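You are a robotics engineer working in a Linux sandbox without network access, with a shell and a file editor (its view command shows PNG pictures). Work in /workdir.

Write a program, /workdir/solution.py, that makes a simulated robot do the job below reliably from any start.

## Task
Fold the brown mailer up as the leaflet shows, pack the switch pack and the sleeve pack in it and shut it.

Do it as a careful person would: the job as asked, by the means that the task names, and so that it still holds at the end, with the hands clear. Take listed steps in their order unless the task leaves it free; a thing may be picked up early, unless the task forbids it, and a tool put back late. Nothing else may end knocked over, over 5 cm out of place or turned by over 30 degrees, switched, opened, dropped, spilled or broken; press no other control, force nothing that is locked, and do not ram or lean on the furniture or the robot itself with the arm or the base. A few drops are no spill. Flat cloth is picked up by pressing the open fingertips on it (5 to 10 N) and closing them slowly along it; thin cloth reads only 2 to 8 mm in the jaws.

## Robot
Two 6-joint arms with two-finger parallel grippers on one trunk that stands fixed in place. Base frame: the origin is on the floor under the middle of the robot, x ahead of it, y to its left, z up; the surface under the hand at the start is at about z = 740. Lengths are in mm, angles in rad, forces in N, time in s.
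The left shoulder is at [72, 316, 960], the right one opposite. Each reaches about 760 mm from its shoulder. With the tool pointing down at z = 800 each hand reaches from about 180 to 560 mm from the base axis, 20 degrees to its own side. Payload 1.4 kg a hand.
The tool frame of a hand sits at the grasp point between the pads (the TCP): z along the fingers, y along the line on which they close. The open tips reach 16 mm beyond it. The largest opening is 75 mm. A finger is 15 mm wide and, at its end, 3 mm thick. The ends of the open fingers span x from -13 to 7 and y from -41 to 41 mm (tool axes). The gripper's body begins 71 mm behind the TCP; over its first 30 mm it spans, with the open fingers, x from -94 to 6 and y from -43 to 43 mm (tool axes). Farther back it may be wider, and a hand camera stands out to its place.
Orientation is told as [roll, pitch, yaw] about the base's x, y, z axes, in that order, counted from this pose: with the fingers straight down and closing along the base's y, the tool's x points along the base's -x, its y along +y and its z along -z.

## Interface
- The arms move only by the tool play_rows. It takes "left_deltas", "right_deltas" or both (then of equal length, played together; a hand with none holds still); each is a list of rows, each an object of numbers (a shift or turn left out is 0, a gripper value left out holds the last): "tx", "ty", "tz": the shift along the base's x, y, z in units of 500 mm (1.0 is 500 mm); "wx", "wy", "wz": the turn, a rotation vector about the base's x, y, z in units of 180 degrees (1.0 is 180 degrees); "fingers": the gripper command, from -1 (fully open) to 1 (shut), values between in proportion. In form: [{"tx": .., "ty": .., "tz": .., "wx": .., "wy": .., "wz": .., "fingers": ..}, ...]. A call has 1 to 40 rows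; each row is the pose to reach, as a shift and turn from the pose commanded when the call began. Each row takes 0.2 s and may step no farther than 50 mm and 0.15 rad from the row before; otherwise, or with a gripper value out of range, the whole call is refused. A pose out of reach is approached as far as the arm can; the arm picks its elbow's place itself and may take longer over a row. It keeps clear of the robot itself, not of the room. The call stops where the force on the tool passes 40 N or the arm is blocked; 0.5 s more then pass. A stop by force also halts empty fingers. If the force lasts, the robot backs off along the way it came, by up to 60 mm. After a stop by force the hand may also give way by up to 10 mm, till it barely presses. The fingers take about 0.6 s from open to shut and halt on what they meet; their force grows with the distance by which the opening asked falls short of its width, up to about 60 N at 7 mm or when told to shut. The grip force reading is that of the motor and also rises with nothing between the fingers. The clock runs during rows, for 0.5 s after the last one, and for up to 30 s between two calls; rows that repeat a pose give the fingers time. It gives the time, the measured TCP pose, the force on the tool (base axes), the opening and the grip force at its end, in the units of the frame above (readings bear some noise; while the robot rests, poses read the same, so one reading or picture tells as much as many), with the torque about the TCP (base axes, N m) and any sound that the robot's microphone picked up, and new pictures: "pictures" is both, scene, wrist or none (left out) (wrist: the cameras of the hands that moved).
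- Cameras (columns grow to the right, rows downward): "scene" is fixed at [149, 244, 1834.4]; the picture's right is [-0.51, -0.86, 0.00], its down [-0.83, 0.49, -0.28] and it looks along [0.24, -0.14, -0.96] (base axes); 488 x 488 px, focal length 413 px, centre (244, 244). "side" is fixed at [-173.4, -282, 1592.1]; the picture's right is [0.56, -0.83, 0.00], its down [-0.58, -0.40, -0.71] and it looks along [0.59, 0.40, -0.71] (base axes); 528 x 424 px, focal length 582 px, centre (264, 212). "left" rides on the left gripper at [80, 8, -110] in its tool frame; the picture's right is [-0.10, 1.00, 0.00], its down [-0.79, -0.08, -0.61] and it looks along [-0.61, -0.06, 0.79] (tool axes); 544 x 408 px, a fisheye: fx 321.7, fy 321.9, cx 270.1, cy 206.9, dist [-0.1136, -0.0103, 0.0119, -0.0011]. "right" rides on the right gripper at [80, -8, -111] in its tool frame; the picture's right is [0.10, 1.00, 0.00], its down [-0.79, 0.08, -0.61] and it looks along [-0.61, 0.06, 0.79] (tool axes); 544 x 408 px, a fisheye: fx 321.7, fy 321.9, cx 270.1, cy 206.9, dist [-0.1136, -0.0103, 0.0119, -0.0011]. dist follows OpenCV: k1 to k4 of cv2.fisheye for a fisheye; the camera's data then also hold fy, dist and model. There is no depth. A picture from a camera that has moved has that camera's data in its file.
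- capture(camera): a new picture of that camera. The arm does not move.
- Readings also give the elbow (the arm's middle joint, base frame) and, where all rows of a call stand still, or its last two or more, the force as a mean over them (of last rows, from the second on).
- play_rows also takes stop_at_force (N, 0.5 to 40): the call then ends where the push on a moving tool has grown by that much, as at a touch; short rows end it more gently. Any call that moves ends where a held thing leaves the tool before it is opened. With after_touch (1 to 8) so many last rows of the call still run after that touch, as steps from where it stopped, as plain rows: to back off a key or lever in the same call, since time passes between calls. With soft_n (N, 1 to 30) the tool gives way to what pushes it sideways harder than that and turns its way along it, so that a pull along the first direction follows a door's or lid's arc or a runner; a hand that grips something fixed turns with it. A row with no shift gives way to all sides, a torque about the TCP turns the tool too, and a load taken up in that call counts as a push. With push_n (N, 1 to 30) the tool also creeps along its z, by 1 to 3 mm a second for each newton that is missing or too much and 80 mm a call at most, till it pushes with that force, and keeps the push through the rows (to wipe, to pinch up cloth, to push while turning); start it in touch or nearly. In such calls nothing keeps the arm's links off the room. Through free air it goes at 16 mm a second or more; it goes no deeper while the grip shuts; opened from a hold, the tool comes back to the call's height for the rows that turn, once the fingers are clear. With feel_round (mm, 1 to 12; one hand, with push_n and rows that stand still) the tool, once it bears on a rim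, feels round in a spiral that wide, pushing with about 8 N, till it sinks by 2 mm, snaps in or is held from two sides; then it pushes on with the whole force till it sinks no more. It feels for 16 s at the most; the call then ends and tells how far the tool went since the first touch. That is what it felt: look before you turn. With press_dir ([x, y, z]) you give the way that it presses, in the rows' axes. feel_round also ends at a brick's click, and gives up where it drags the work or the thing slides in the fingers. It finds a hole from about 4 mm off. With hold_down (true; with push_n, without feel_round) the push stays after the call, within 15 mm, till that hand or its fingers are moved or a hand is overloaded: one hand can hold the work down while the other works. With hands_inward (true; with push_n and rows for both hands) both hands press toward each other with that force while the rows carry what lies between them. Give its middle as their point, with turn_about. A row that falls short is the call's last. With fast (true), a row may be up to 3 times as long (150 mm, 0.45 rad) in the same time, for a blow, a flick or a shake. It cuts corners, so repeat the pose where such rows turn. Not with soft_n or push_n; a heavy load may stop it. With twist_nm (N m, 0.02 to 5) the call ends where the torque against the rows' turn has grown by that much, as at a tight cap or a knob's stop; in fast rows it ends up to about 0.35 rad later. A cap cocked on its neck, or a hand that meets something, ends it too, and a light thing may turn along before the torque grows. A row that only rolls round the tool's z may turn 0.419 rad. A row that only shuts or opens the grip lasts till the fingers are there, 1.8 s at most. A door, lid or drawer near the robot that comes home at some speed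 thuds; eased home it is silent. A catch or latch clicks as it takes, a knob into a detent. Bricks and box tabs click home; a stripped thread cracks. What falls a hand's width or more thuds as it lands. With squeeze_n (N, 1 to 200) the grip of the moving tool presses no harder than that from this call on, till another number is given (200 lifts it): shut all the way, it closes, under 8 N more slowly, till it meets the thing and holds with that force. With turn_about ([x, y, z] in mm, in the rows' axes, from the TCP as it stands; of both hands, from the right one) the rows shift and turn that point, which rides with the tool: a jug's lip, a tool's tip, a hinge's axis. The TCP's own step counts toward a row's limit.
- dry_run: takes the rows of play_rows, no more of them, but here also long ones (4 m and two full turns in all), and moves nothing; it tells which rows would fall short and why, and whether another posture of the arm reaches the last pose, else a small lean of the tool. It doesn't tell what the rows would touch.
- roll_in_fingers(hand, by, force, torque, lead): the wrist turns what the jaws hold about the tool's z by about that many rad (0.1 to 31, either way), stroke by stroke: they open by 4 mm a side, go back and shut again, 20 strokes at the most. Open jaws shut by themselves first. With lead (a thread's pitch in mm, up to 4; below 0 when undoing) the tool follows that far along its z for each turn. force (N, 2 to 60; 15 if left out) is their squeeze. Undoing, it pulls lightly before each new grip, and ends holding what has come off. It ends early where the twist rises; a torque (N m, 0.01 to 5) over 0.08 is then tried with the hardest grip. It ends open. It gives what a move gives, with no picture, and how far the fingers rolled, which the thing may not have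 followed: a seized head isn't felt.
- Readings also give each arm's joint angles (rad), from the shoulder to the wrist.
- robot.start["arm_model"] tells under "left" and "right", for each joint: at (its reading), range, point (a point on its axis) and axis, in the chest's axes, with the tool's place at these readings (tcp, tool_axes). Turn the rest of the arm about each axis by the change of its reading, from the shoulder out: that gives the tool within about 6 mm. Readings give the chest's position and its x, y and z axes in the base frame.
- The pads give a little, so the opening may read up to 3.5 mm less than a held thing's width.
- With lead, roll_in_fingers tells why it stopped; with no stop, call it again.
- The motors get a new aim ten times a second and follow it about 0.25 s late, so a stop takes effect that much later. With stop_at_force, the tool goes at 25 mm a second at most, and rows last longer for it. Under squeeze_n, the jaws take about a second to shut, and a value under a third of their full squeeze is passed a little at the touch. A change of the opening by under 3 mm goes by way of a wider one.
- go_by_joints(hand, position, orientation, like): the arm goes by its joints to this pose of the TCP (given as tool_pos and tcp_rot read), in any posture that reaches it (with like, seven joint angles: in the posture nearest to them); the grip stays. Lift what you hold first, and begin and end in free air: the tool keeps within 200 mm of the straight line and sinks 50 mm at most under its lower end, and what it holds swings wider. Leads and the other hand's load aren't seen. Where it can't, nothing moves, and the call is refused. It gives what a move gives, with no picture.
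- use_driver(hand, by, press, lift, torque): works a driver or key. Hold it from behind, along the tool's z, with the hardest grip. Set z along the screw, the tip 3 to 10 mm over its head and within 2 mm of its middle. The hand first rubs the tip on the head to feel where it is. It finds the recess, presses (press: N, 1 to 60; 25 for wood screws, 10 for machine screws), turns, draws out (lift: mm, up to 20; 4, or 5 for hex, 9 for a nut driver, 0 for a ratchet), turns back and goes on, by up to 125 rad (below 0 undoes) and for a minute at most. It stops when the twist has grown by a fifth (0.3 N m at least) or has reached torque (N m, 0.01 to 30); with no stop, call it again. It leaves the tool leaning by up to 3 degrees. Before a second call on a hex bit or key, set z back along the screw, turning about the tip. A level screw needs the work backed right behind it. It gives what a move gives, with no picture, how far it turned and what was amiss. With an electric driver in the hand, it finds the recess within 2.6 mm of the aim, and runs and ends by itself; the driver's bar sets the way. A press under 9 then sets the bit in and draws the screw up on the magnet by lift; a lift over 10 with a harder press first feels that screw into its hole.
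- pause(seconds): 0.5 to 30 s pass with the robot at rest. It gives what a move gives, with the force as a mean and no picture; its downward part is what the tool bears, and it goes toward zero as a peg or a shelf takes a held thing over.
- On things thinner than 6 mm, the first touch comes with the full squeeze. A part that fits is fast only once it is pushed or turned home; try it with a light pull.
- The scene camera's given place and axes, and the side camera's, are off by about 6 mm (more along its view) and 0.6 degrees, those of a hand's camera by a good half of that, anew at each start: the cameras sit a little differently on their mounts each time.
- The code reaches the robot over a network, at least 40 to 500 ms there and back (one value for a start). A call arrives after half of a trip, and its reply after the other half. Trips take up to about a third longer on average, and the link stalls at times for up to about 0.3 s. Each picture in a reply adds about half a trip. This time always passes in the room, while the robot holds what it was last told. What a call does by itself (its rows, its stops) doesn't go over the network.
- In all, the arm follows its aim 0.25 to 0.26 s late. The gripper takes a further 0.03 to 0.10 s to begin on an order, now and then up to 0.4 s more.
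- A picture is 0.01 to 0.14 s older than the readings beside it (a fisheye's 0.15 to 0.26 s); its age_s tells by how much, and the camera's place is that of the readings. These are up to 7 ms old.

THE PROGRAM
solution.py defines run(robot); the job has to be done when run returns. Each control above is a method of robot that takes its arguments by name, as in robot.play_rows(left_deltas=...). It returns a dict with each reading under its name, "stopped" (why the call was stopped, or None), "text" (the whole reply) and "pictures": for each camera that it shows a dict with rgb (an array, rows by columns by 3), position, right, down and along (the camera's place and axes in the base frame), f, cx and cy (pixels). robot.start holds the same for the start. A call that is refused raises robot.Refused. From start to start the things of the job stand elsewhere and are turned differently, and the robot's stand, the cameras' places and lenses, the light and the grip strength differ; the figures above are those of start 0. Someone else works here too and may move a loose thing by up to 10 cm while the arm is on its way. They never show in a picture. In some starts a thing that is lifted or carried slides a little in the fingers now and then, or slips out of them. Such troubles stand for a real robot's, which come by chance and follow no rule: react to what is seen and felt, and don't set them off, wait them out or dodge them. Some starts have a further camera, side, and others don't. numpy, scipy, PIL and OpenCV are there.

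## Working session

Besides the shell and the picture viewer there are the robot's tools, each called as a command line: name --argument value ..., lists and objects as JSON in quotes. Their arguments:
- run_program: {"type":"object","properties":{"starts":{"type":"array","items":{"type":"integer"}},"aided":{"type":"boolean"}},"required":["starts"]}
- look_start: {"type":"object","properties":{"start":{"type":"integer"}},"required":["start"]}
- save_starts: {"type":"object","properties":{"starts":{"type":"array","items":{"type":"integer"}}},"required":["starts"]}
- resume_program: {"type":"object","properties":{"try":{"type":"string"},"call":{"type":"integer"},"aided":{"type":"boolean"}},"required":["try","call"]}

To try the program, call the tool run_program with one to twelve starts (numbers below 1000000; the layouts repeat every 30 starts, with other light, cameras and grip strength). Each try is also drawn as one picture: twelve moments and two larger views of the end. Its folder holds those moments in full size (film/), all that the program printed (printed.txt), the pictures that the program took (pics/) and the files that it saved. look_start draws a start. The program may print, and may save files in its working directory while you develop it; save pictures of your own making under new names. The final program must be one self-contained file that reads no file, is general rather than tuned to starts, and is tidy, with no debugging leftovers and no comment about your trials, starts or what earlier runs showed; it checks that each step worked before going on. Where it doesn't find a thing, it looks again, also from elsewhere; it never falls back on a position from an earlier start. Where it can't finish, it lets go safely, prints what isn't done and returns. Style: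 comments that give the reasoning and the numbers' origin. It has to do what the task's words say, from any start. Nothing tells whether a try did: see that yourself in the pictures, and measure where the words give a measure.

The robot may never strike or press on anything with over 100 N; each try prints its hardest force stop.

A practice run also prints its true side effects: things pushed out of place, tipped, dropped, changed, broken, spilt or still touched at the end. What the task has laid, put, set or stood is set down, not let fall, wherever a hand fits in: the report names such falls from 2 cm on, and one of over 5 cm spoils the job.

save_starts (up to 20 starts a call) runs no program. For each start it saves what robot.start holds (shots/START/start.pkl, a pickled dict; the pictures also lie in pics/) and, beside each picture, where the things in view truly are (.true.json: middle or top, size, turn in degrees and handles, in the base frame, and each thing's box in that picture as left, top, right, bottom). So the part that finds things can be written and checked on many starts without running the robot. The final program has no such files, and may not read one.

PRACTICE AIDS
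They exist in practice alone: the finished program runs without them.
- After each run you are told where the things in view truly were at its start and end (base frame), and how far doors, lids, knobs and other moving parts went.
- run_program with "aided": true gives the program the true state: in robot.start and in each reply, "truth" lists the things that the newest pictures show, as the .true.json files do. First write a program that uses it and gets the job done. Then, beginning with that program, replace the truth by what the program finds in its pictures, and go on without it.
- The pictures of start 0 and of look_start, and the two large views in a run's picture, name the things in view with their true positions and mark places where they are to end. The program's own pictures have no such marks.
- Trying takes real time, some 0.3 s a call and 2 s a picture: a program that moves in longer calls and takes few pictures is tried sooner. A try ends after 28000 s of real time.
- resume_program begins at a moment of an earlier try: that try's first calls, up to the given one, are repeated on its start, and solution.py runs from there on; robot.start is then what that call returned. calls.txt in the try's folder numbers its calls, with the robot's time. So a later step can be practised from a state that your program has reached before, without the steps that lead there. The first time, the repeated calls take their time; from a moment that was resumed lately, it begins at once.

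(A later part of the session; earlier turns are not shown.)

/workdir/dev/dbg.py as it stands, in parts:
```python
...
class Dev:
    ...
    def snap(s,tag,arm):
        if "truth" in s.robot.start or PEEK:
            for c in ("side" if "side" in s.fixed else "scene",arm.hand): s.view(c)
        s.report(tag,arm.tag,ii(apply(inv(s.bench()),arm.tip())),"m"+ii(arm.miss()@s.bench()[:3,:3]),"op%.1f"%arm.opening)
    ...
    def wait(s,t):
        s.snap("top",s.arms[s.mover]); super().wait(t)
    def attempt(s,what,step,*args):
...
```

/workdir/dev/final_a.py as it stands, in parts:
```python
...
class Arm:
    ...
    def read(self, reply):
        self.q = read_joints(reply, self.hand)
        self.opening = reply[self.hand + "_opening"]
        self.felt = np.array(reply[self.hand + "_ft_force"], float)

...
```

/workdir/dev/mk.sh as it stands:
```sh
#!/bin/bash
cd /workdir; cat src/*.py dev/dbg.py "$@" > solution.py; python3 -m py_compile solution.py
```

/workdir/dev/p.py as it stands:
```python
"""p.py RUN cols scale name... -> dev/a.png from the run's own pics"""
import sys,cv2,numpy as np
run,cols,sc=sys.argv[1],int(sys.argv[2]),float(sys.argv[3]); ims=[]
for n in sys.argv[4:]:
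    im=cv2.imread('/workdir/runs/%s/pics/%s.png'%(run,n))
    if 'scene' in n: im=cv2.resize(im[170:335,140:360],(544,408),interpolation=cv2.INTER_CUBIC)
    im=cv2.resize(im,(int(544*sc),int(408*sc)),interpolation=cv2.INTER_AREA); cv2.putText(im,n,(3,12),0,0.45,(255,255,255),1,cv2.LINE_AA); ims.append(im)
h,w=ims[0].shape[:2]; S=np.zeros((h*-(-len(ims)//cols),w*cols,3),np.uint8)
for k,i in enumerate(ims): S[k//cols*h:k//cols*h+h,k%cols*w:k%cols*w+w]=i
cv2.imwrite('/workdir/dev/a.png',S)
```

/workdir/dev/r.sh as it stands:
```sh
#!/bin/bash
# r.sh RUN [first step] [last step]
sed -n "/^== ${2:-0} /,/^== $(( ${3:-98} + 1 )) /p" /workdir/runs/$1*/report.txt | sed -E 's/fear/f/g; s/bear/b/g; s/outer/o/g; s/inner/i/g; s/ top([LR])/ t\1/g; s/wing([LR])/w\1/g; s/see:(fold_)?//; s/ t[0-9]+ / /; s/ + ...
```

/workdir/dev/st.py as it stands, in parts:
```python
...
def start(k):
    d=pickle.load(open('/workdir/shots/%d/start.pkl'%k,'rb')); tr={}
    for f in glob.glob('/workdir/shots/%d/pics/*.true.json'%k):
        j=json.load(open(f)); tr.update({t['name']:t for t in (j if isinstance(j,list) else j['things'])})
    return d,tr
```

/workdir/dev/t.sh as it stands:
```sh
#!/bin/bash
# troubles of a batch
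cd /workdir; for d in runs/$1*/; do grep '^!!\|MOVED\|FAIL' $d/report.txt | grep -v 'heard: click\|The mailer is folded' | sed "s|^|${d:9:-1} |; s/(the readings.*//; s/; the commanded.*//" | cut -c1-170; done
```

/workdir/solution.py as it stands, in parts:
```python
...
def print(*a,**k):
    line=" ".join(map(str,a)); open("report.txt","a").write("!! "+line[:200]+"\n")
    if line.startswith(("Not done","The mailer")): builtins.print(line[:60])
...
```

run_program --starts '[119,125]' --aided true

```text
start 119: the program ran to its end; ended at 113 s after 72 calls; force stops 0; side effects: none; picture: runs/093_start119/film.png
truly, at the start (base frame, mm): brown mailer middle [354.0, 57.0, 741.0], turned -83.0 degrees; switch pack middle [413.0, -296.0, 749.0], turned -151.0 degrees; brown mailer inside top [358.0, 58.0, 743.0], turned -83.0 degrees; sleeve pack middle [442.0, 360.0, 748.0], turned -74.0 degrees; brown mailer left outer wall middle [339.0, 180.0, 741.0], turned to -0.0 degrees (shut 90.0, open 0.0); brown mailer right front ear middle [284.0, -68.0, 741.0], turned to -0.0 degrees (shut 90.0, open 0.0); brown mailer left wall top middle [334.0, 214.0, 741.0], turned to 0.0 degrees (shut 90.0, open 0.0); brown mailer right outer wall middle [370.0, -66.0, 741.0], turned to -0.0 degrees (shut 90.0, open 0.0); brown mailer right wall top middle [374.0, -99.0, 741.0], turned to 0.0 degrees (shut 90.0, open 0.0); brown mailer left back ear middle [425.0, 182.0, 741.0], turned to 0.0 degrees (shut 90.0, open 0.0); brown mailer right inner wall middle [379.0, -132.0, 741.0], turned to 0.0 degrees (shut 90.0, open 0.0); brown mailer left inner wall middle [330.0, 247.0, 741.0], turned to 0.0 degrees (shut 90.0, open 0.0); brown mailer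 left front ear middle [255.0, 160.0, 741.0], turned to -0.0 degrees (shut 90.0, open 0.0); brown mailer back wall middle [441.0, 68.0, 741.0], turned to -0.0 degrees (shut 90.0, open 0.0); brown mailer front wall middle [268.0, 46.0, 741.0], turned to 0.0 degrees (shut 90.0, open 0.0); brown mailer right back ear middle [454.0, -46.0, 741.0], turned to 0.0 degrees (shut 90.0, open 0.0)
truly, at the end (base frame, mm): brown mailer middle [354.0, 57.0, 741.0], turned -83.0 degrees; switch pack middle [413.0, -296.0, 749.0], turned -151.0 degrees; brown mailer inside top [358.0, 58.0, 743.0], turned -83.0 degrees; sleeve pack middle [442.0, 360.0, 748.0], turned -74.0 degrees; brown mailer left inner wall middle [330.0, 247.0, 741.0], turned to 0.0 degrees (shut 90.0, open 0.0); brown mailer left wall top middle [334.0, 214.0, 741.0], turned to 0.0 degrees (shut 90.0, open 0.0); scrap tray middle [455.0, -540.0, 754.0], turned -90.0 degrees; brown mailer left outer wall middle [339.0, 180.0, 741.0], turned to -0.0 degrees (shut 90.0, open 0.0); brown mailer left front ear middle [255.0, 160.0, 741.0], turned to -0.0 degrees (shut 90.0, open 0.0); rusty switch middle [360.0, -650.0, 744.0], turned -85.0 degrees; brown mailer left back ear middle [425.0, 182.0, 741.0], turned to 0.0 degrees (shut 90.0, open 0.0); brown mailer right inner wall middle [379.0, -132.0, 741.0], turned to 0.0 degrees (shut 90.0, open 0.0); brown mailer left lid wing middle [513.0, 183.0, 741.0], turned to 0.0 degrees (shut 90.0, open 0.0); switch lead middle [505.0, -637.0, 742.0]; brown mailer right wall top middle [374.0, -99.0, 741.0], turned to 0.0 degrees (shut 90.0, open 0.0); bright switch middle [500.0, -675.0, 744.0], turned -96.0 degrees
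truly, parts that move: brown mailer left outer wall turns from 90 (shut) to 0 (open) degrees: -0 at the start, -0 to -0 on the way, -0 at the end; brown mailer right front ear turns from 90 (shut) to 0 (open) degrees: -0 at the start, -0 to -0 on the way, -0 at the end; brown mailer left wall top turns from 90 (shut) to 0 (open) degrees: 0 at the start, 0 to 0 on the way, 0 at the end; brown mailer right outer wall turns from 90 (shut) to 0 (open) degrees: -0 at the start, -0 to -0 on the way, -0 at the end; brown mailer right wall top turns from 90 (shut) to 0 (open) degrees: 0 at the start, 0 to 0 on the way, 0 at the end; brown mailer left back ear turns from 90 (shut) to 0 (open) degrees: 0 at the start, 0 to 0 on the way, 0 at the end; brown mailer right inner wall turns from 90 (shut) to 0 (open) degrees: 0 at the start, 0 to 0 on the way, 0 at the end; brown mailer left inner wall turns from 90 (shut) to 0 (open) degrees: 0 at the start, 0 to 0 on the way, 0 at the end
Not done: lay the switch pack aside; lay the sleeve pack asi

start 125: the program ran to its end; ended at 110 s after 72 calls; force stops 0; side effects: none; picture: runs/093_start125/film.png
truly, at the start (base frame, mm): brown mailer middle [339.0, 155.0, 742.0], turned 155.0 degrees; switch pack middle [345.0, -269.0, 749.0], turned 38.0 degrees; brown mailer inside top [338.0, 152.0, 743.0], turned 155.0 degrees; sleeve pack middle [466.0, 333.0, 748.0], turned -130.0 degrees; brown mailer lid middle [267.0, -1.0, 742.0], turned to -0.0 degrees (shut 90.0, open 0.0); brown mailer tuck flap middle [233.0, -76.0, 742.0], turned to 0.0 degrees (shut 90.0, open 0.0); brown mailer left lid wing middle [362.0, -45.0, 742.0], turned to -0.0 degrees (shut 90.0, open 0.0); brown mailer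 back wall middle [303.0, 76.0, 742.0], turned to -0.1 degrees (shut 90.0, open 0.0); brown mailer right lid wing middle [172.0, 42.0, 742.0], turned to -0.0 degrees (shut 90.0, open 0.0); brown mailer left back ear middle [408.0, 30.0, 742.0], turned to -0.0 degrees (shut 90.0, open 0.0); brown mailer right back ear middle [199.0, 126.0, 742.0], turned to -0.0 degrees (shut 90.0, open 0.0); brown mailer front wall middle [376.0, 234.0, 742.0], turned to -0.0 degrees (shut 90.0, open 0.0); brown mailer right front ear middle [271.0, 281.0, 742.0], turned to 0.0 degrees (shut 90.0, open 0.0); brown mailer right outer wall middle [227.0, 207.0, 742.0], turned to -0.0 degrees (shut 90.0, open 0.0); brown mailer left outer wall middle [452.0, 104.0, 742.0], turned to -0.0 degrees (shut 90.0, open 0.0); brown mailer right wall top middle [196.0, 221.0, 742.0], turned to -0.0 degrees (shut 90.0, open 0.0)
truly, at the end (base frame, mm): brown mailer middle [339.0, 155.0, 742.0], turned 155.0 degrees; switch pack middle [345.0, -269.0, 749.0], turned 38.0 degrees; brown mailer inside top [338.0, 152.0, 743.0], turned 155.0 degrees; sleeve pack middle [466.0, 333.0, 748.0], turned -130.0 degrees; brown mailer right front ear middle [271.0, 281.0, 742.0], turned to 0.0 degrees (shut 90.0, open 0.0); brown mailer front wall middle [376.0, 234.0, 742.0], turned to -0.0 degrees (shut 90.0, open 0.0); scrap tray middle [405.0, -590.0, 754.0], turned -90.0 degrees; brown mailer right outer wall middle [227.0, 207.0, 742.0], turned to -0.0 degrees (shut 90.0, open 0.0); brown mailer right wall top middle [196.0, 221.0, 742.0], turned to -0.0 degrees (shut 90.0, open 0.0); brown mailer right inner wall middle [166.0, 235.0, 742.0], turned to -0.0 degrees (shut 90.0, open 0.0); brown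 mailer left front ear middle [480.0, 185.0, 742.0], turned to -0.0 degrees (shut 90.0, open 0.0); rusty switch middle [310.0, -700.0, 744.0], turned -85.0 degrees; brown mailer right back ear middle [199.0, 126.0, 742.0], turned to -0.0 degrees (shut 90.0, open 0.0); switch lead middle [455.0, -687.0, 742.0]; brown mailer back wall middle [303.0, 76.0, 742.0], turned to -0.1 degrees (shut 90.0, open 0.0); brown mailer left outer wall middle [452.0, 104.0, 742.0], turned to -0.0 degrees (shut 90.0, open 0.0)
truly, parts that move: brown mailer lid turns from 90 (shut) to 0 (open) degrees: -0 at the start, -0 to -0 on the way, -0 at the end; brown mailer tuck flap turns from 90 (shut) to 0 (open) degrees: 0 at the start, 0 to 0 on the way, 0 at the end; brown mailer left lid wing turns from 90 (shut) to 0 (open) degrees: -0 at the start, -0 to -0 on the way, -0 at the end; brown mailer back wall turns from 90 (shut) to 0 (open) degrees: -0.1 at the start, -0.1 to -0.1 on the way, -0.1 at the end; brown mailer right lid wing turns from 90 (shut) to 0 (open) degrees: -0 at the start, -0 to -0 on the way, -0 at the end; brown mailer left back ear turns from 90 (shut) to 0 (open) degrees: -0 at the start, -0 to -0 on the way, -0 at the end; brown mailer right back ear turns from 90 (shut) to 0 (open) degrees: -0 at the start, -0 to -0 on the way, -0 at the end; brown mailer front wall turns from 90 (shut) to 0 (open) degrees: -0 at the start, -0 to -0 on the way, -0 at the end
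Not done: lay the switch pack aside; lay the sleeve pack asi
```

```bash
cd /workdir; tail -8 runs/093_start119/report.txt; grep -n "^DROP\|^QUIET" dev/dbg.py
```

```text
54 t86 see:recover 0.97 | 350,58,8 e(-4,1,1) 
!! lay the switch pack aside: 'D' object has no attribute 'mover'
61 t94 see:recover 0.97 | 350,58,8 e(-4,1,1) 
!! lay the switch pack aside: 'D' object has no attribute 'mover'
68 t101 see:recover 0.97 | 350,59,8 e(-4,2,1) 
!! lay the switch pack aside: 'D' object has no attribute 'mover'
70 t106 see:end  | 350,59,8 e(-4,2,1) 
!! Not done: lay the switch pack aside; lay the sleeve pack aside; fold the back wall; lift the front wall; fold the front wall; fold the left ears; fold the right ears; fold the right side wall; fold th
98:DROP={}
99:QUIET=True; SNAP=set(); UPTO=99; PEEK=False
```

```bash
cd /workdir; python3 - <<'E'
s=open('dev/dbg.py').read()
s=s.replace('s.snap("top",s.arms[s.mover]); super().wait(t)','if t>2: s.snap("top",s.arms[s.mover])\n        super().wait(t)')
open('dev/dbg.py','w').write(s)
E
bash dev/mk.sh
```

```text
(no output)
```

run_program --starts '[119,125]' --aided true

```text
start 119: the program ran to its end; ended at 1293 s after 499 calls; force stops 0; side effects: none; picture: runs/094_start119/film.png
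truly, at the start (base frame, mm): brown mailer middle [354.0, 57.0, 741.0], turned -83.0 degrees; switch pack middle [413.0, -296.0, 749.0], turned -151.0 degrees; brown mailer inside top [358.0, 58.0, 743.0], turned -83.0 degrees; sleeve pack middle [442.0, 360.0, 748.0], turned -74.0 degrees; brown mailer left outer wall middle [339.0, 180.0, 741.0], turned to -0.0 degrees (shut 90.0, open 0.0); brown mailer right front ear middle [284.0, -68.0, 741.0], turned to -0.0 degrees (shut 90.0, open 0.0); brown mailer left wall top middle [334.0, 214.0, 741.0], turned to 0.0 degrees (shut 90.0, open 0.0); brown mailer right outer wall middle [370.0, -66.0, 741.0], turned to -0.0 degrees (shut 90.0, open 0.0); brown mailer right wall top middle [374.0, -99.0, 741.0], turned to 0.0 degrees (shut 90.0, open 0.0); brown mailer left back ear middle [425.0, 182.0, 741.0], turned to 0.0 degrees (shut 90.0, open 0.0); brown mailer right inner wall middle [379.0, -132.0, 741.0], turned to 0.0 degrees (shut 90.0, open 0.0); brown mailer left inner wall middle [330.0, 247.0, 741.0], turned to 0.0 degrees (shut 90.0, open 0.0); brown mailer left front ear middle [255.0, 160.0, 741.0], turned to -0.0 degrees (shut 90.0, open 0.0); brown mailer back wall middle [441.0, 68.0, 741.0], turned to -0.0 degrees (shut 90.0, open 0.0); brown mailer front wall middle [268.0, 46.0, 741.0], turned to 0.0 degrees (shut 90.0, open 0.0); brown mailer right back ear middle [454.0, -46.0, 741.0], turned to 0.0 degrees (shut 90.0, open 0.0)
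truly, at the end (base frame, mm): brown mailer middle [431.0, 1.0, 741.0], turned -101.0 degrees; scrap tray middle [455.0, -540.0, 754.0], turned -90.0 degrees; rusty switch middle [360.0, -650.0, 744.0], turned -85.0 degrees; switch lead middle [505.0, -637.0, 742.0]; brown mailer right wall top middle [413.0, -88.0, 803.0], turned to 89.4 degrees (shut 90.0, open 0.0); brown mailer left wall top middle [449.0, 89.0, 803.0], turned to 87.0 degrees (shut 90.0, open 0.0); brown mailer right outer wall middle [412.0, -91.0, 772.0], turned to 89.5 degrees (shut 90.0, open 0.0); brown mailer left outer wall middle [449.0, 93.0, 772.0], turned to 89.5 degrees (shut 90.0, open 0.0); brown mailer right inner wall middle [414.0, -84.0, 773.0], turned to 90.0 degrees (shut 90.0, open 0.0); brown mailer left inner wall middle [448.0, 86.0, 773.0], turned to 92.3 degrees (shut 90.0, open 0.0); bright switch middle [500.0, -675.0, 744.0], turned -96.0 degrees; brown mailer front wall middle [375.0, 12.0, 772.0], turned to 89.1 degrees (shut 90.0, open 0.0); brown mailer tuck flap middle [378.0, 11.0, 771.0], turned to 88.1 degrees (shut 90.0, open 0.0); brown mailer lid middle [431.0, 1.0, 800.0], turned to 91.4 degrees (shut 90.0, open 0.0)
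truly, parts that move: brown mailer left outer wall turns from 90 (shut) to 0 (open) degrees: -0 at the start, -0.1 to 90 on the way, 89.5 at the end; brown mailer right front ear turns from 90 (shut) to 0 (open) degrees: -0 at the start, -29 to 153.6 on the way, 89.5 at the end; brown mailer left wall top turns from 90 (shut) to 0 (open) degrees: 0 at the start, -0.8 to 97.9 on the way, 87 at the end; brown mailer right outer wall turns from 90 (shut) to 0 (open) degrees: -0 at the start, -8.2 to 90.4 on the way, 89.5 at the end; brown mailer right wall top turns from 90 (shut) to 0 (open) degrees: 0 at the start, -1 to 98 on the way, 89.4 at the end; brown mailer left back ear turns from 90 (shut) to 0 (open) degrees: 0 at the start, -20.8 to 143.9 on the way, 89.5 at the end; brown mailer right inner wall turns from 90 (shut) to 0 (open) degrees: 0 at the start, -0.3 to 111.7 on the way, 90 at the end; brown mailer left inner wall turns from 90 (shut) to 0 (open) degrees: 0 at the start, -0.1 to 111.5 on the way, 92.3 at the end
The mailer is folded, packed and shut.

start 125: the program ran to its end; ended at 1302 s after 564 calls; force stops 0; side effects: none; picture: runs/094_start125/film.png
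truly, at the start (base frame, mm): brown mailer middle [339.0, 155.0, 742.0], turned 155.0 degrees; switch pack middle [345.0, -269.0, 749.0], turned 38.0 degrees; brown mailer inside top [338.0, 152.0, 743.0], turned 155.0 degrees; sleeve pack middle [466.0, 333.0, 748.0], turned -130.0 degrees; brown mailer lid middle [267.0, -1.0, 742.0], turned to -0.0 degrees (shut 90.0, open 0.0); brown mailer tuck flap middle [233.0, -76.0, 742.0], turned to 0.0 degrees (shut 90.0, open 0.0); brown mailer left lid wing middle [362.0, -45.0, 742.0], turned to -0.0 degrees (shut 90.0, open 0.0); brown mailer back wall middle [303.0, 76.0, 742.0], turned to -0.1 degrees (shut 90.0, open 0.0); brown mailer right lid wing middle [172.0, 42.0, 742.0], turned to -0.0 degrees (shut 90.0, open 0.0); brown mailer left back ear middle [408.0, 30.0, 742.0], turned to -0.0 degrees (shut 90.0, open 0.0); brown mailer right back ear middle [199.0, 126.0, 742.0], turned to -0.0 degrees (shut 90.0, open 0.0); brown mailer front wall middle [376.0, 234.0, 742.0], turned to -0.0 degrees (shut 90.0, open 0.0); brown mailer right front ear middle [271.0, 281.0, 742.0], turned to 0.0 degrees (shut 90.0, open 0.0); brown mailer right outer wall middle [227.0, 207.0, 742.0], turned to -0.0 degrees (shut 90.0, open 0.0); brown mailer left outer wall middle [452.0, 104.0, 742.0], turned to -0.0 degrees (shut 90.0, open 0.0); brown mailer right wall top middle [196.0, 221.0, 742.0], turned to -0.0 degrees (shut 90.0, open 0.0)
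truly, at the end (base frame, mm): brown mailer middle [439.0, 0.0, 741.0], turned -97.0 degrees; scrap tray middle [405.0, -590.0, 754.0], turned -90.0 degrees; rusty switch middle [310.0, -700.0, 744.0], turned -85.0 degrees; switch lead middle [455.0, -687.0, 742.0]; brown mailer left wall top middle [450.0, 89.0, 803.0], turned to 81.0 degrees (shut 90.0, open 0.0); brown mailer right wall top middle [427.0, -90.0, 803.0], turned to 83.5 degrees (shut 90.0, open 0.0); brown mailer left outer wall middle [451.0, 92.0, 772.0], turned to 89.6 degrees (shut 90.0, open 0.0); brown mailer right outer wall middle [427.0, -93.0, 772.0], turned to 89.6 degrees (shut 90.0, open 0.0); brown mailer left inner wall middle [450.0, 85.0, 774.0], turned to 98.2 degrees (shut 90.0, open 0.0); brown mailer left lid wing middle [450.0, 81.0, 778.0], turned to 90.3 degrees (shut 90.0, open 0.0); brown mailer right inner wall middle [428.0, -86.0, 773.0], turned to 95.8 degrees (shut 90.0, open 0.0); bright switch middle [450.0, -725.0, 744.0], turned -96.0 degrees; brown mailer front wall middle [382.0, 7.0, 772.0], turned to 88.7 degrees (shut 90.0, open 0.0); brown mailer tuck flap middle [385.0, 7.0, 771.0], turned to 88.2 degrees (shut 90.0, open 0.0); brown mailer lid middle [439.0, 0.0, 800.0], turned to 91.3 degrees (shut 90.0, open 0.0)
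truly, parts that move: brown mailer lid turns from 90 (shut) to 0 (open) degrees: -0 at the start, -18.9 to 91.3 on the way, 91.3 at the end; brown mailer tuck flap turns from 90 (shut) to 0 (open) degrees: 0 at the start, -5.3 to 115.5 on the way, 88.2 at the end; brown mailer left lid wing turns from 90 (shut) to 0 (open) degrees: -0 at the start, -38.5 to 151.3 on the way, 90.3 at the end; brown mailer back wall turns from 90 (shut) to 0 (open) degrees: -0.1 at the start, -0.2 to 147.2 on the way, 91.1 at the end; brown mailer right lid wing turns from 90 (shut) to 0 (open) degrees: -0 at the start, -0 to 152.5 on the way, 90.7 at the end; brown mailer left back ear turns from 90 (shut) to 0 (open) degrees: -0 at the start, -22.5 to 141.2 on the way, 89.5 at the end; brown mailer right back ear turns from 90 (shut) to 0 (open) degrees: -0 at the start, -26.6 to 144.1 on the way, 89.4 at the end; brown mailer front wall turns from 90 (shut) to 0 (open) degrees: -0 at the start, -0 to 147.6 on the way, 88.7 at the end
The mailer is folded, packed and shut.
```

```bash
cd /workdir; bash dev/t.sh 094; bash dev/r.sh 094_start119 5 11; bash dev/r.sh 094_start125 8 11
```

```text
start125 !! fold the right side wall: the flap does not come up
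== 5 fold the back wall
83 drag 0.96 400,22,31 e(-3,2,1)  sl(442,413,748),0
88 pry 0.95 399,23,31 e(-4,3,1) 
91 pry 0.98 400,23,31 e(-4,2,1) bL=5
93 pry 0.92 400,23,31 e(-4,2,1) 
96 pry 0.98 400,23,31 e(-4,2,1) bL=40
105 top L (55,100,30) m(-18,-3,1) op2.8 400,23,31 e(24,6,29) back=146 bL=-20 bR=-21 lid=-9 wL=-31
112 wall 0.88 411,26,12 e(-4,3,1) bL=5 bR=-12/-1 wL=-17
ck 113 t250
== 6 lift the front wall
121 drag 0.95 439,12,20 e(-4,3,1) bR=-12/-3
126 pry 0.98 439,12,20 e(-4,3,1) bR=-12/-6
129 pry 0.99 439,11,20 e(-4,2,1) bR=-12/-6 fR=38
141 wall 0.94 440,-2,9 e(-4,2,0) fR=18
ck 142 t320
== 7 fold the front wall
150 drag 0.95 428,6,4 e(-3,2,1) 
155 wall 0.86 428,6,4 e(-3,2,1) 
162 top L (-30,119,30) m(-2,1,1) op2.7 428,6,4 e(-4,2,1) fL=-24 fR=-27 front=148 oR=-5
169 wall 0.84 428,7,3 e(-5,3,0) back=76 fL=-4 fR=-5/17 front=73 oR=-0
ck 170 t408
== 8 fold the left ears
179 ears 0.93 428,8,3 e(-4,4,1) fR=-5/17 lid=-0
183 top L (42,63,32) m(1,2,0) op0.0 428,8,3 e(-4,4,1) back=73 bL=143
189 top L (-42,64,31) m(0,2,-1) op0.0 428,8,3 e(-5,4,1) bL=86 fL=156
193 ears 0.93 429,8,3 e(-4,4,1) fL=94/86 fR=-5/17
ck 194 t480
== 9 fold the right ears
203 ears 0.80 431,6,3 e(-3,2,1) fL=94/86 fR=-5/17
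207 top R (44,-65,32) m(2,-4,0) op0.1 431,6,3 e(-3,2,1) bR=144
213 top R (-42,-63,29) m(0,-1,-3) op0.1 431,6,3 e(-3,2,-0) bR=86 fR=153
217 ears 0.93 431,6,3 e(-2,2,1) fL=94/86 fR=92/88
ck 218 t555
== 10 fold the right side wall
227 drag 0.94 400,0,1 e(-3,2,0) fL=94/89 fR=92/88
234 side 0.90 399,-1,2 e(-4,1,1) fL=94/89 fR=92/88 front=90
236 pry 0.92 399,-1,2 e(-4,1,1) fL=94/89 fR=92/88
239 pry 0.94 400,0,2 e(-3,1,1) fL=94/89 fR=92/88
241 pry 0.95 400,0,2 e(-3,1,1) fL=94/89 fR=92/88
244 pry 0.95 400,1,2 e(-3,2,1) fL=94/89 fR=92/88 tR=25
251 right_back 0.95 399,0,2 e(-4,1,1) back=87 fL=94/88 fR=92/88
!!    # 257 heard: click, click
261 side 0.87 399,2,2 e(-4,2,1) fL=94/89 iR=98/94 oR=90 tR=81/86
ck 266 t682
== 11 fold the left side wall
275 side 0.88 398,3,2 e(-5,3,1) bR=90 fL=94/89 iR=88/94 tR=93/86
277 pry 0.91 400,3,2 e(-3,3,1) fL=94/89 iR=88/94 tR=93/86
280 pry 0.94 401,4,2 e(-2,5,1) fL=94/89 iR=88/94 tR=93/86
282 pry 0.91 400,3,2 e(-3,4,1) fL=94/89 iR=87/94 tR=93/86
285 pry 0.92 402,3,2 e(-2,4,1) fL=94/89 iR=87/94 tL=27 tR=93/86
!!    # 291 heard: click, click
295 side 0.84 401,1,1 e(-4,3,0) fL=90/87 iL=98/94 iR=87/94 tL=81/86 tR=94/86
ck 303 t778
== 12 pack the switch pack
== 8 fold the left ears
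222 ears 0.92 436,3,2 e(-12,6,1) fR=-4/17 lid=-0
226 top L (40,64,30) m(1,3,-1) op0.1 436,3,2 e(-12,7,1) back=72 bL=141
232 top L (-41,64,29) m(0,2,-3) op0.1 436,3,2 e(-13,7,1) bL=84 fL=152
236 ears 0.92 437,2,1 e(-12,6,0) fL=92/87 fR=-4/17
ck 237 t519
== 9 fold the right ears
246 drag 0.83 399,3,0 e(-12,4,0) fR=-4/17
253 ears 0.81 398,2,0 e(-12,3,0) fR=-4/17
257 top R (46,-65,32) m(4,-4,0) op0.0 398,2,0 e(-12,3,0) bR=144
263 top R (-41,-63,31) m(0,-1,-1) op0.0 398,2,0 e(-12,3,0) bR=86 fR=150
267 ears 0.93 398,1,0 e(-12,1,0) fL=92/87 fR=90
ck 268 t600
== 10 fold the right side wall
272 side 0.84 398,1,0 e(-12,1,0) fL=92/87 front=89
274 pry 0.86 398,4,0 e(-12,4,0) fL=92/87
277 pry 0.95 399,4,1 e(-11,3,1) fL=92/87
279 pry 0.89 398,5,1 e(-12,4,1) fL=92/87
282 pry 0.95 399,5,1 e(-11,3,0) fL=92/87
284 pry 0.89 398,6,1 e(-12,4,0) fL=92/87
287 pry 0.95 398,6,2 e(-12,3,1) fL=92/87
289 pry 0.89 397,6,2 e(-13,3,1) fL=92/87
292 pry 0.95 399,7,2 e(-11,4,1) fL=92/87
!! fold the right side wall: the flap does not come up
298 recover 0.76 398,7,1 e(-12,4,0) fL=92/87
306 side 0.93 398,5,2 e(-13,2,1) fL=92/87
308 pry 0.87 399,7,2 e(-12,4,1) fL=92/87
311 pry 0.94 400,8,2 e(-11,4,1) fL=92/87 tR=23
318 right_back 0.84 399,7,2 e(-12,3,1) back=88 fL=92/87
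!!    # 324 heard: click, click
328 side 0.90 399,6,2 e(-12,3,1) fL=92/87 iR=99/94 oR=90 tR=81/86
ck 334 t754
== 11 fold the left side wall
343 side 0.90 398,8,2 e(-13,6,-0) bR=90 fL=92/87 iR=95 tR=86
345 pry 0.97 399,7,2 e(-12,5,0) fL=92/87
348 pry 0.93 401,6,2 e(-10,5,0) fL=92/87 tL=26
!!    # 354 heard: click, click
358 side 0.90 400,5,2 e(-12,5,1) iL=99/94 tL=80/86
ck 366 t829
== 12 pack the switch pack
```

```bash
cd /workdir; sed -n 183,196p runs/092_start119/calls.txt | tr '\n' ';'; cat > dev/probe.py <<'E'
def run(robot):
    T={}
    for c in ("scene","side","left","right"):
        try: r=robot.capture(camera=c)
        except Exception: continue
        for t in r.get("truth",[]):
            if "now" in t: T[t["name"][13:]]=t["now"]
            if t["name"]=="brown mailer": T["M"]=(t["centre"],t["yaw"],t["tilt"])
    print(T); print({k:v for k,v in robot.start.items() if k.startswith(("left_t","right_t","left_ft_f","right_ft_f","left_o","right_o","right_j"))})
E
cp dev/probe.py solution.py
```

```text
183 471.2 s capture;184 474.7 s play_rows;185 479.1 s play_rows;186 483.3 s play_rows;187 483.5 s capture;188 485.7 s play_rows;189 487.7 s play_rows;190 489.3 s play_rows;191 489.5 s capture;192 496.0 s play_rows;193 501.7 s play_rows;194 514.5 s pause;195 516.6 s play_rows;196 520.3 s play_rows;
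```

resume_program --try "runs/092_start119" --call 193 --aided true

```text
start 119: the program ran to its end; ended at 503 s after 4 calls; force stops 0; side effects: sm box front is still touched; sm box right dust is still touched; picture: runs/095_start119/film.png
truly, at the start (base frame, mm): brown mailer middle [354.0, 57.0, 741.0], turned -83.0 degrees; switch pack middle [413.0, -296.0, 749.0], turned -151.0 degrees; brown mailer inside top [358.0, 58.0, 743.0], turned -83.0 degrees; sleeve pack middle [442.0, 360.0, 748.0], turned -74.0 degrees; brown mailer left outer wall middle [339.0, 180.0, 741.0], turned to -0.0 degrees (shut 90.0, open 0.0); brown mailer right front ear middle [284.0, -68.0, 741.0], turned to -0.0 degrees (shut 90.0, open 0.0); brown mailer left wall top middle [334.0, 214.0, 741.0], turned to 0.0 degrees (shut 90.0, open 0.0); brown mailer right outer wall middle [370.0, -66.0, 741.0], turned to -0.0 degrees (shut 90.0, open 0.0); brown mailer right wall top middle [374.0, -99.0, 741.0], turned to 0.0 degrees (shut 90.0, open 0.0); brown mailer left back ear middle [425.0, 182.0, 741.0], turned to 0.0 degrees (shut 90.0, open 0.0); brown mailer right inner wall middle [379.0, -132.0, 741.0], turned to 0.0 degrees (shut 90.0, open 0.0); brown mailer left inner wall middle [330.0, 247.0, 741.0], turned to 0.0 degrees (shut 90.0, open 0.0); brown mailer left front ear middle [255.0, 160.0, 741.0], turned to -0.0 degrees (shut 90.0, open 0.0); brown mailer back wall middle [441.0, 68.0, 741.0], turned to -0.0 degrees (shut 90.0, open 0.0); brown mailer front wall middle [268.0, 46.0, 741.0], turned to 0.0 degrees (shut 90.0, open 0.0); brown mailer right back ear middle [454.0, -46.0, 741.0], turned to 0.0 degrees (shut 90.0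, open 0.0)
truly, at the end (base frame, mm): brown mailer middle [431.0, 8.0, 751.0], turned -86.0 degrees; switch pack middle [414.0, -377.0, 749.0], turned 179.0 degrees; brown mailer inside top [435.0, 8.0, 753.0], turned -86.0 degrees; sleeve pack middle [444.0, 412.0, 748.0], turned -80.0 degrees; brown mailer right back ear middle [502.0, -102.0, 789.0], turned to -10.8 degrees (shut 90.0, open 0.0); brown mailer left front ear middle [386.0, 93.0, 776.0], turned to 94.1 degrees (shut 90.0, open 0.0); brown mailer front wall middle [368.0, 3.0, 771.0], turned to 84.7 degrees (shut 90.0, open 0.0); brown mailer right outer wall middle [440.0, -116.0, 751.0], turned to -1.2 degrees (shut 90.0, open 0.0); brown mailer back wall middle [489.0, 12.0, 790.0], turned to 77.0 degrees (shut 90.0, open 0.0); brown mailer right lid wing middle [479.0, -65.0, 878.0], turned to 103.0 degrees (shut 90.0, open 0.0); brown mailer left outer wall middle [422.0, 131.0, 751.0], turned to 2.8 degrees (shut 90.0, open 0.0); brown mailer right front ear middle [374.0, -112.0, 770.0], turned to -4.6 degrees (shut 90.0, open 0.0); brown mailer left back ear middle [457.0, 102.0, 790.0], turned to 85.9 degrees (shut 90.0, open 0.0); brown mailer right inner wall middle [445.0, -183.0, 750.0], turned to 0.8 degrees (shut 90.0, open 0.0); brown mailer lid middle [495.0, 13.0, 875.0], turned to -0.5 degrees (shut 90.0, open 0.0); brown mailer left wall top middle [419.0, 165.0, 753.0], turned to -0.1 degrees (shut 90.0, open 0.0)
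truly, parts that move: brown mailer left outer wall turns from 90 (shut) to 0 (open) degrees: -0 at the start, -0.1 to 4.1 on the way, 2.8 at the end; brown mailer right front ear turns from 90 (shut) to 0 (open) degrees: -0 at the start, -29.4 to 51.3 on the way, -4.6 at the end; brown mailer left wall top turns from 90 (shut) to 0 (open) degrees: 0 at the start, -0.9 to 1.2 on the way, -0.1 at the end; brown mailer right outer wall turns from 90 (shut) to 0 (open) degrees: -0 at the start, -8.9 to 1.5 on the way, -1.2 at the end; brown mailer right wall top turns from 90 (shut) to 0 (open) degrees: 0 at the start, -1.1 to 2.5 on the way, -0.1 at the end; brown mailer left back ear turns from 90 (shut) to 0 (open) degrees: 0 at the start, -20.9 to 144.2 on the way, 85.9 at the end; brown mailer right inner wall turns from 90 (shut) to 0 (open) degrees: 0 at the start, -0.1 to 4.2 on the way, 0.8 at the end; brown mailer left inner wall turns from 90 (shut) to 0 (open) degrees: 0 at the start, 0 to 1.1 on the way, 0.1 at the end
{'M': ([431.0, 8.0, 751.0], -86.0, 9), 'right back ear': -10.8, 'left front ear': 94.1, 'front wall': 84.7, 'right outer wall': -1.2, 'back wall': 77.0, 'right wall top': -0.1, 'right lid wing': 102.9, 'left outer wall': 2.8, 'right front ear': -4.6, 'left back ear': 85.9, 'right inner wall': 0.8, 'lid': -0.5, 'left wall top': -0.1}
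{'left_tool_pos': [357.3, 40.7, 787.6], 'left_tcp_rot': [0.4, -0.716, -1.787], 'left_ft_force': [-0.3, 0.2, 10.1], 'left_opening': 2.3, 'right_tool_pos': [473.6, -70.7, 772.1], 'right_tcp_rot': [0.485, -0.64, -0.379], 'right_ft_force': [-0.8, -1.8, 0.3], 'right_opening': 0.0, 'right_joint angles': [0.485, 0.641, 0.0, 2.105, -0.38, 1.67, 0.658]}
```

```bash
cd /workdir; ls runs/095_start119/pics | grep png | tail -5 | tr '\n' ' '; python3 dev/p.py 095_start119 2 1 $(ls runs/095_start119/pics | grep png | tail -4 | sed 's/.png//')
```

```text
235_scene.png 236_side.png 237_left.png 238_right.png 
```

View /workdir/dev/a.png

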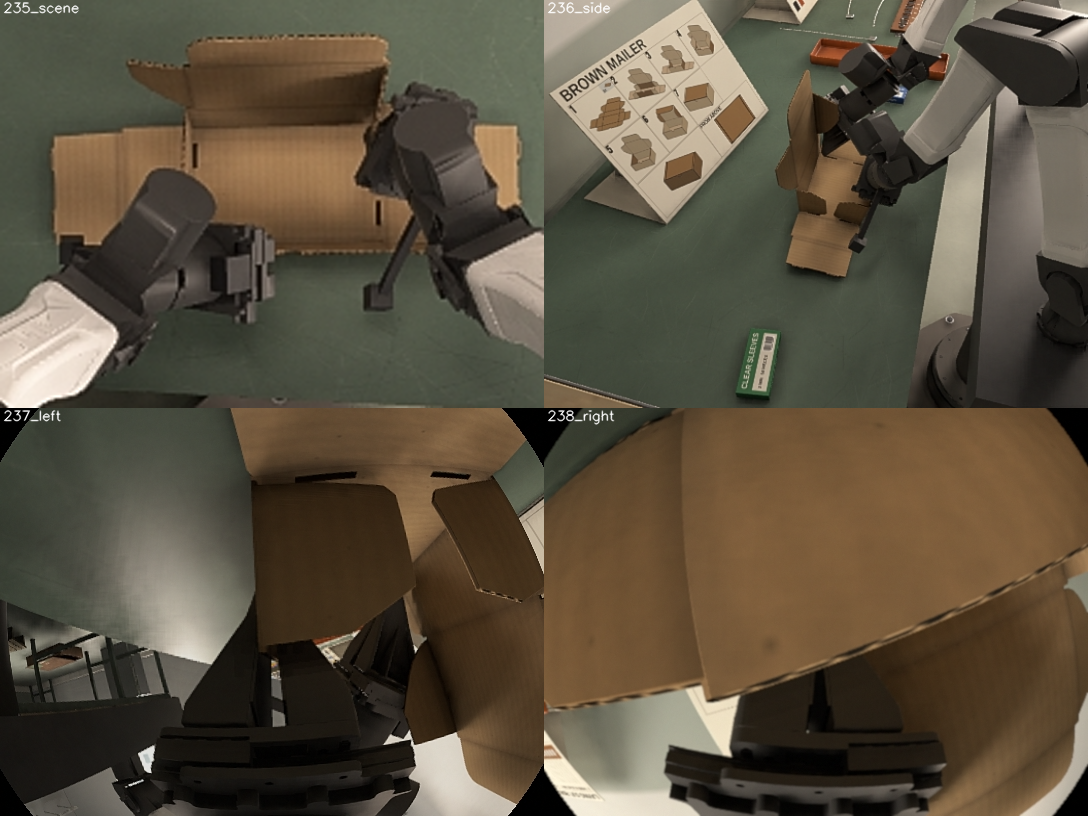

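```bash
cd /workdir; for d in runs/0[6-9]*_start*/; do [ -f $d/report.txt ] || continue; a=$(sed -n '/^== 7 /,/^== 8 /p' $d/report.txt | grep -o 'front=[0-9/]*' | tr '\n' ' '); b=$(sed -n '/^== 8 /,/^== 10 /p' $d/report.txt | grep -o 'tilt[0-9]*\|front=[0-9/]*\|^== 9' | tr '\n' ' '); [ -n "$b" ] && echo "${d:5:-1} $a | $b"; done | tail -70 | sed 's/front=/f/g; s/_start/ /' | cut -c1-150
```

```text
072 19 f52 f146 f76  | == 9 
072 3 f146 f77  | == 9 
073 19 f148 f76  | == 9 
073 3 f148 f76  | == 9 
073 8 f52 f148 f76  | == 9 
077 0 f148 f72/78  | == 9 f75 
077 19 f51 f147 f73  | == 9 
077 35 f51 f147 f73/77  | == 9 
077 42 f51 f148 f72/79  | f75 == 9 
077 61 f148 f73/79  | == 9 
077 8 f52 f148 f72  | f75 == 9 
079 32 f51 f148 f73  | == 9 
079 34 f51 f147 f73  | f75 == 9 
079 36 f148 f72  | f75 == 9 
079 37 f51 f148 f73  | == 9 
079 39 f52 f147 f73  | == 9 
079 46 f147 f73  | f75 == 9 
079 48 f50 f147 f73  | f75 == 9 
079 50 f52 f147 f72  | f76 == 9 
080 40 f51 f148 f73  | == 9 
080 41 f147 f73  | f75 == 9 
080 44 f51 f148 f73  | == 9 
080 51 f52 f147 f72  | f76 == 9 
080 52 f50 f147 f73  | f75 == 9 
080 53 f51 f148 f73  | == 9 
080 54 f50 f147 f73  | f76 == 9 
080 57 f51 f147 f72  | f75 == 9 
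081 33 f51 f148 f73  | == 9 
081 41 f50 f147 f73  | == 9 
081 43 f51 f148 f73  | f76 == 9 
081 45 f148 f73  | f76 == 9 
081 47 f52 f147 f72  | f76 == 9 
081 49 f51 f147 f73  | == 9 
081 50 f52 f147 f72  | f75 == 9 
081 51 f52 f147 f72  | f76 == 9 
081 55 f147 f73  | f76 == 9 
081 56 f51 f148 f73  | f75 == 9 
081 58 f51 f148 f72  | f76 == 9 
081 59 f147 f72  | f75 == 9 
083 60 f148 f72  | f75 == 9 
083 62 f51 f147 f73  | f76 == 9 
083 64 f52 f148 f73  | f75 == 9 
083 65 f148 f73  | == 9 
083 66 f148 f72  | f76 == 9 
083 67 f51 f148 f72  | f75 == 9 
083 68 f148 f73  | f75 == 9 
083 69 f51 f148 f72  | f75 == 9 
083 70 f51 f147 f72  | f76 == 9 
083 72 f147 f73  | == 9 
083 74 f51 f148 f72  | f75 == 9 
083 91 f148 f73  | == 9 
084 75 f148 f73  | f76 == 9 
084 76 f148 f73  | f75 == 9 
084 77 f51 f148 f73  | f76 == 9 
084 78 f148 f73  | == 9 f76 
084 79 f52 f148 f72  | f76 == 9 
084 80 f52 f147 f73  | f76 == 9 
084 81 f50 f147 f73  | f76 == 9 
084 82 f51 f147 f73  | == 9 
084 83 f51 f148 f73  | == 9 
084 84 f147 f73  | f76 == 9 
084 85 f51 f147 f73  | f76 == 9 
084 86 f51 f147 f72  | f75 == 9 
094 119 f148 f73  | == 9 
094 125 f147 f73  | == 9 
```

resume_program --try "runs/092_start119" --call 192 --aided true

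```text
start 119: the program ran to its end; ended at 498 s after 4 calls; force stops 0; side effects: sm box front is still touched; picture: runs/096_start119/film.png
truly, at the start (base frame, mm): brown mailer middle [354.0, 57.0, 741.0], turned -83.0 degrees; switch pack middle [413.0, -296.0, 749.0], turned -151.0 degrees; brown mailer inside top [358.0, 58.0, 743.0], turned -83.0 degrees; sleeve pack middle [442.0, 360.0, 748.0], turned -74.0 degrees; brown mailer left outer wall middle [339.0, 180.0, 741.0], turned to -0.0 degrees (shut 90.0, open 0.0); brown mailer right front ear middle [284.0, -68.0, 741.0], turned to -0.0 degrees (shut 90.0, open 0.0); brown mailer left wall top middle [334.0, 214.0, 741.0], turned to 0.0 degrees (shut 90.0, open 0.0); brown mailer right outer wall middle [370.0, -66.0, 741.0], turned to -0.0 degrees (shut 90.0, open 0.0); brown mailer right wall top middle [374.0, -99.0, 741.0], turned to 0.0 degrees (shut 90.0, open 0.0); brown mailer left back ear middle [425.0, 182.0, 741.0], turned to 0.0 degrees (shut 90.0, open 0.0); brown mailer right inner wall middle [379.0, -132.0, 741.0], turned to 0.0 degrees (shut 90.0, open 0.0); brown mailer left inner wall middle [330.0, 247.0, 741.0], turned to 0.0 degrees (shut 90.0, open 0.0); brown mailer left front ear middle [255.0, 160.0, 741.0], turned to -0.0 degrees (shut 90.0, open 0.0); brown mailer back wall middle [441.0, 68.0, 741.0], turned to -0.0 degrees (shut 90.0, open 0.0); brown mailer front wall middle [268.0, 46.0, 741.0], turned to 0.0 degrees (shut 90.0, open 0.0); brown mailer right back ear middle [454.0, -46.0, 741.0], turned to 0.0 degrees (shut 90.0, open 0.0)
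truly, at the end (base frame, mm): brown mailer middle [432.0, 3.0, 742.0], turned -87.0 degrees; switch pack middle [414.0, -377.0, 749.0], turned 179.0 degrees; brown mailer inside top [436.0, 3.0, 743.0], turned -87.0 degrees; sleeve pack middle [444.0, 412.0, 748.0], turned -80.0 degrees; brown mailer left front ear middle [388.0, 89.0, 776.0], turned to 94.1 degrees (shut 90.0, open 0.0); brown mailer front wall middle [368.0, 0.0, 771.0], turned to 75.4 degrees (shut 90.0, open 0.0); brown mailer right back ear middle [508.0, -108.0, 768.0], turned to -11.4 degrees (shut 90.0, open 0.0); brown mailer right inner wall middle [442.0, -188.0, 742.0], turned to 1.0 degrees (shut 90.0, open 0.0); brown mailer right wall top middle [440.0, -155.0, 742.0], turned to -0.8 degrees (shut 90.0, open 0.0); brown mailer left outer wall middle [426.0, 127.0, 742.0], turned to 0.6 degrees (shut 90.0, open 0.0); brown mailer right outer wall middle [438.0, -121.0, 742.0], turned to 0.1 degrees (shut 90.0, open 0.0); brown mailer right lid wing middle [528.0, -97.0, 853.0], turned to 0.8 degrees (shut 90.0, open 0.0); brown mailer left back ear middle [468.0, 97.0, 777.0], turned to 85.9 degrees (shut 90.0, open 0.0); brown mailer left wall top middle [424.0, 161.0, 742.0], turned to -0.1 degrees (shut 90.0, open 0.0); brown mailer back wall middle [497.0, 6.0, 771.0], turned to 72.7 degrees (shut 90.0, open 0.0); brown mailer left inner wall middle [422.0, 194.0, 743.0], turned to 0.1 degrees (shut 90.0, open 0.0)
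truly, parts that move: brown mailer left outer wall turns from 90 (shut) to 0 (open) degrees: -0 at the start, -0.1 to 4.1 on the way, 0.6 at the end; brown mailer right front ear turns from 90 (shut) to 0 (open) degrees: -0 at the start, -29.4 to 51.3 on the way, -4.6 at the end; brown mailer left wall top turns from 90 (shut) to 0 (open) degrees: 0 at the start, -0.9 to 1.2 on the way, -0.1 at the end; brown mailer right outer wall turns from 90 (shut) to 0 (open) degrees: -0 at the start, -8.9 to 1.5 on the way, 0.1 at the end; brown mailer right wall top turns from 90 (shut) to 0 (open) degrees: 0 at the start, -1.1 to 2.5 on the way, -0.8 at the end; brown mailer left back ear turns from 90 (shut) to 0 (open) degrees: 0 at the start, -20.9 to 144.2 on the way, 85.9 at the end; brown mailer right inner wall turns from 90 (shut) to 0 (open) degrees: 0 at the start, -0.1 to 4.2 on the way, 1 at the end; brown mailer left inner wall turns from 90 (shut) to 0 (open) degrees: 0 at the start, 0 to 1.1 on the way, 0.1 at the end
{'M': ([432.0, 3.0, 742.0], -87.0, 0), 'left front ear': 94.1, 'front wall': 75.4, 'right back ear': -11.4, 'right inner wall': 1.0, 'right wall top': -0.8, 'left outer wall': 0.6, 'right lid wing': 0.8, 'left back ear': 85.9, 'right outer wall': 0.1, 'left wall top': -0.1, 'back wall': 72.7, 'left inner wall': 0.1}
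{'left_tool_pos': [358.1, 37.7, 787.4], 'left_tcp_rot': [0.412, -0.717, -1.81], 'left_ft_force': [1.5, -0.5, 8.7], 'left_opening': 2.1, 'right_tool_pos': [544.0, -169.0, 764.7], 'right_tcp_rot': [0.88, 0.063, -0.028], 'right_ft_force': [-3.6, 1.5, 0.2], 'right_opening': 0.1, 'right_joint angles': [0.003, 1.499, 0.0, 0.461, 1.208, 0.689, 0.051]}
```

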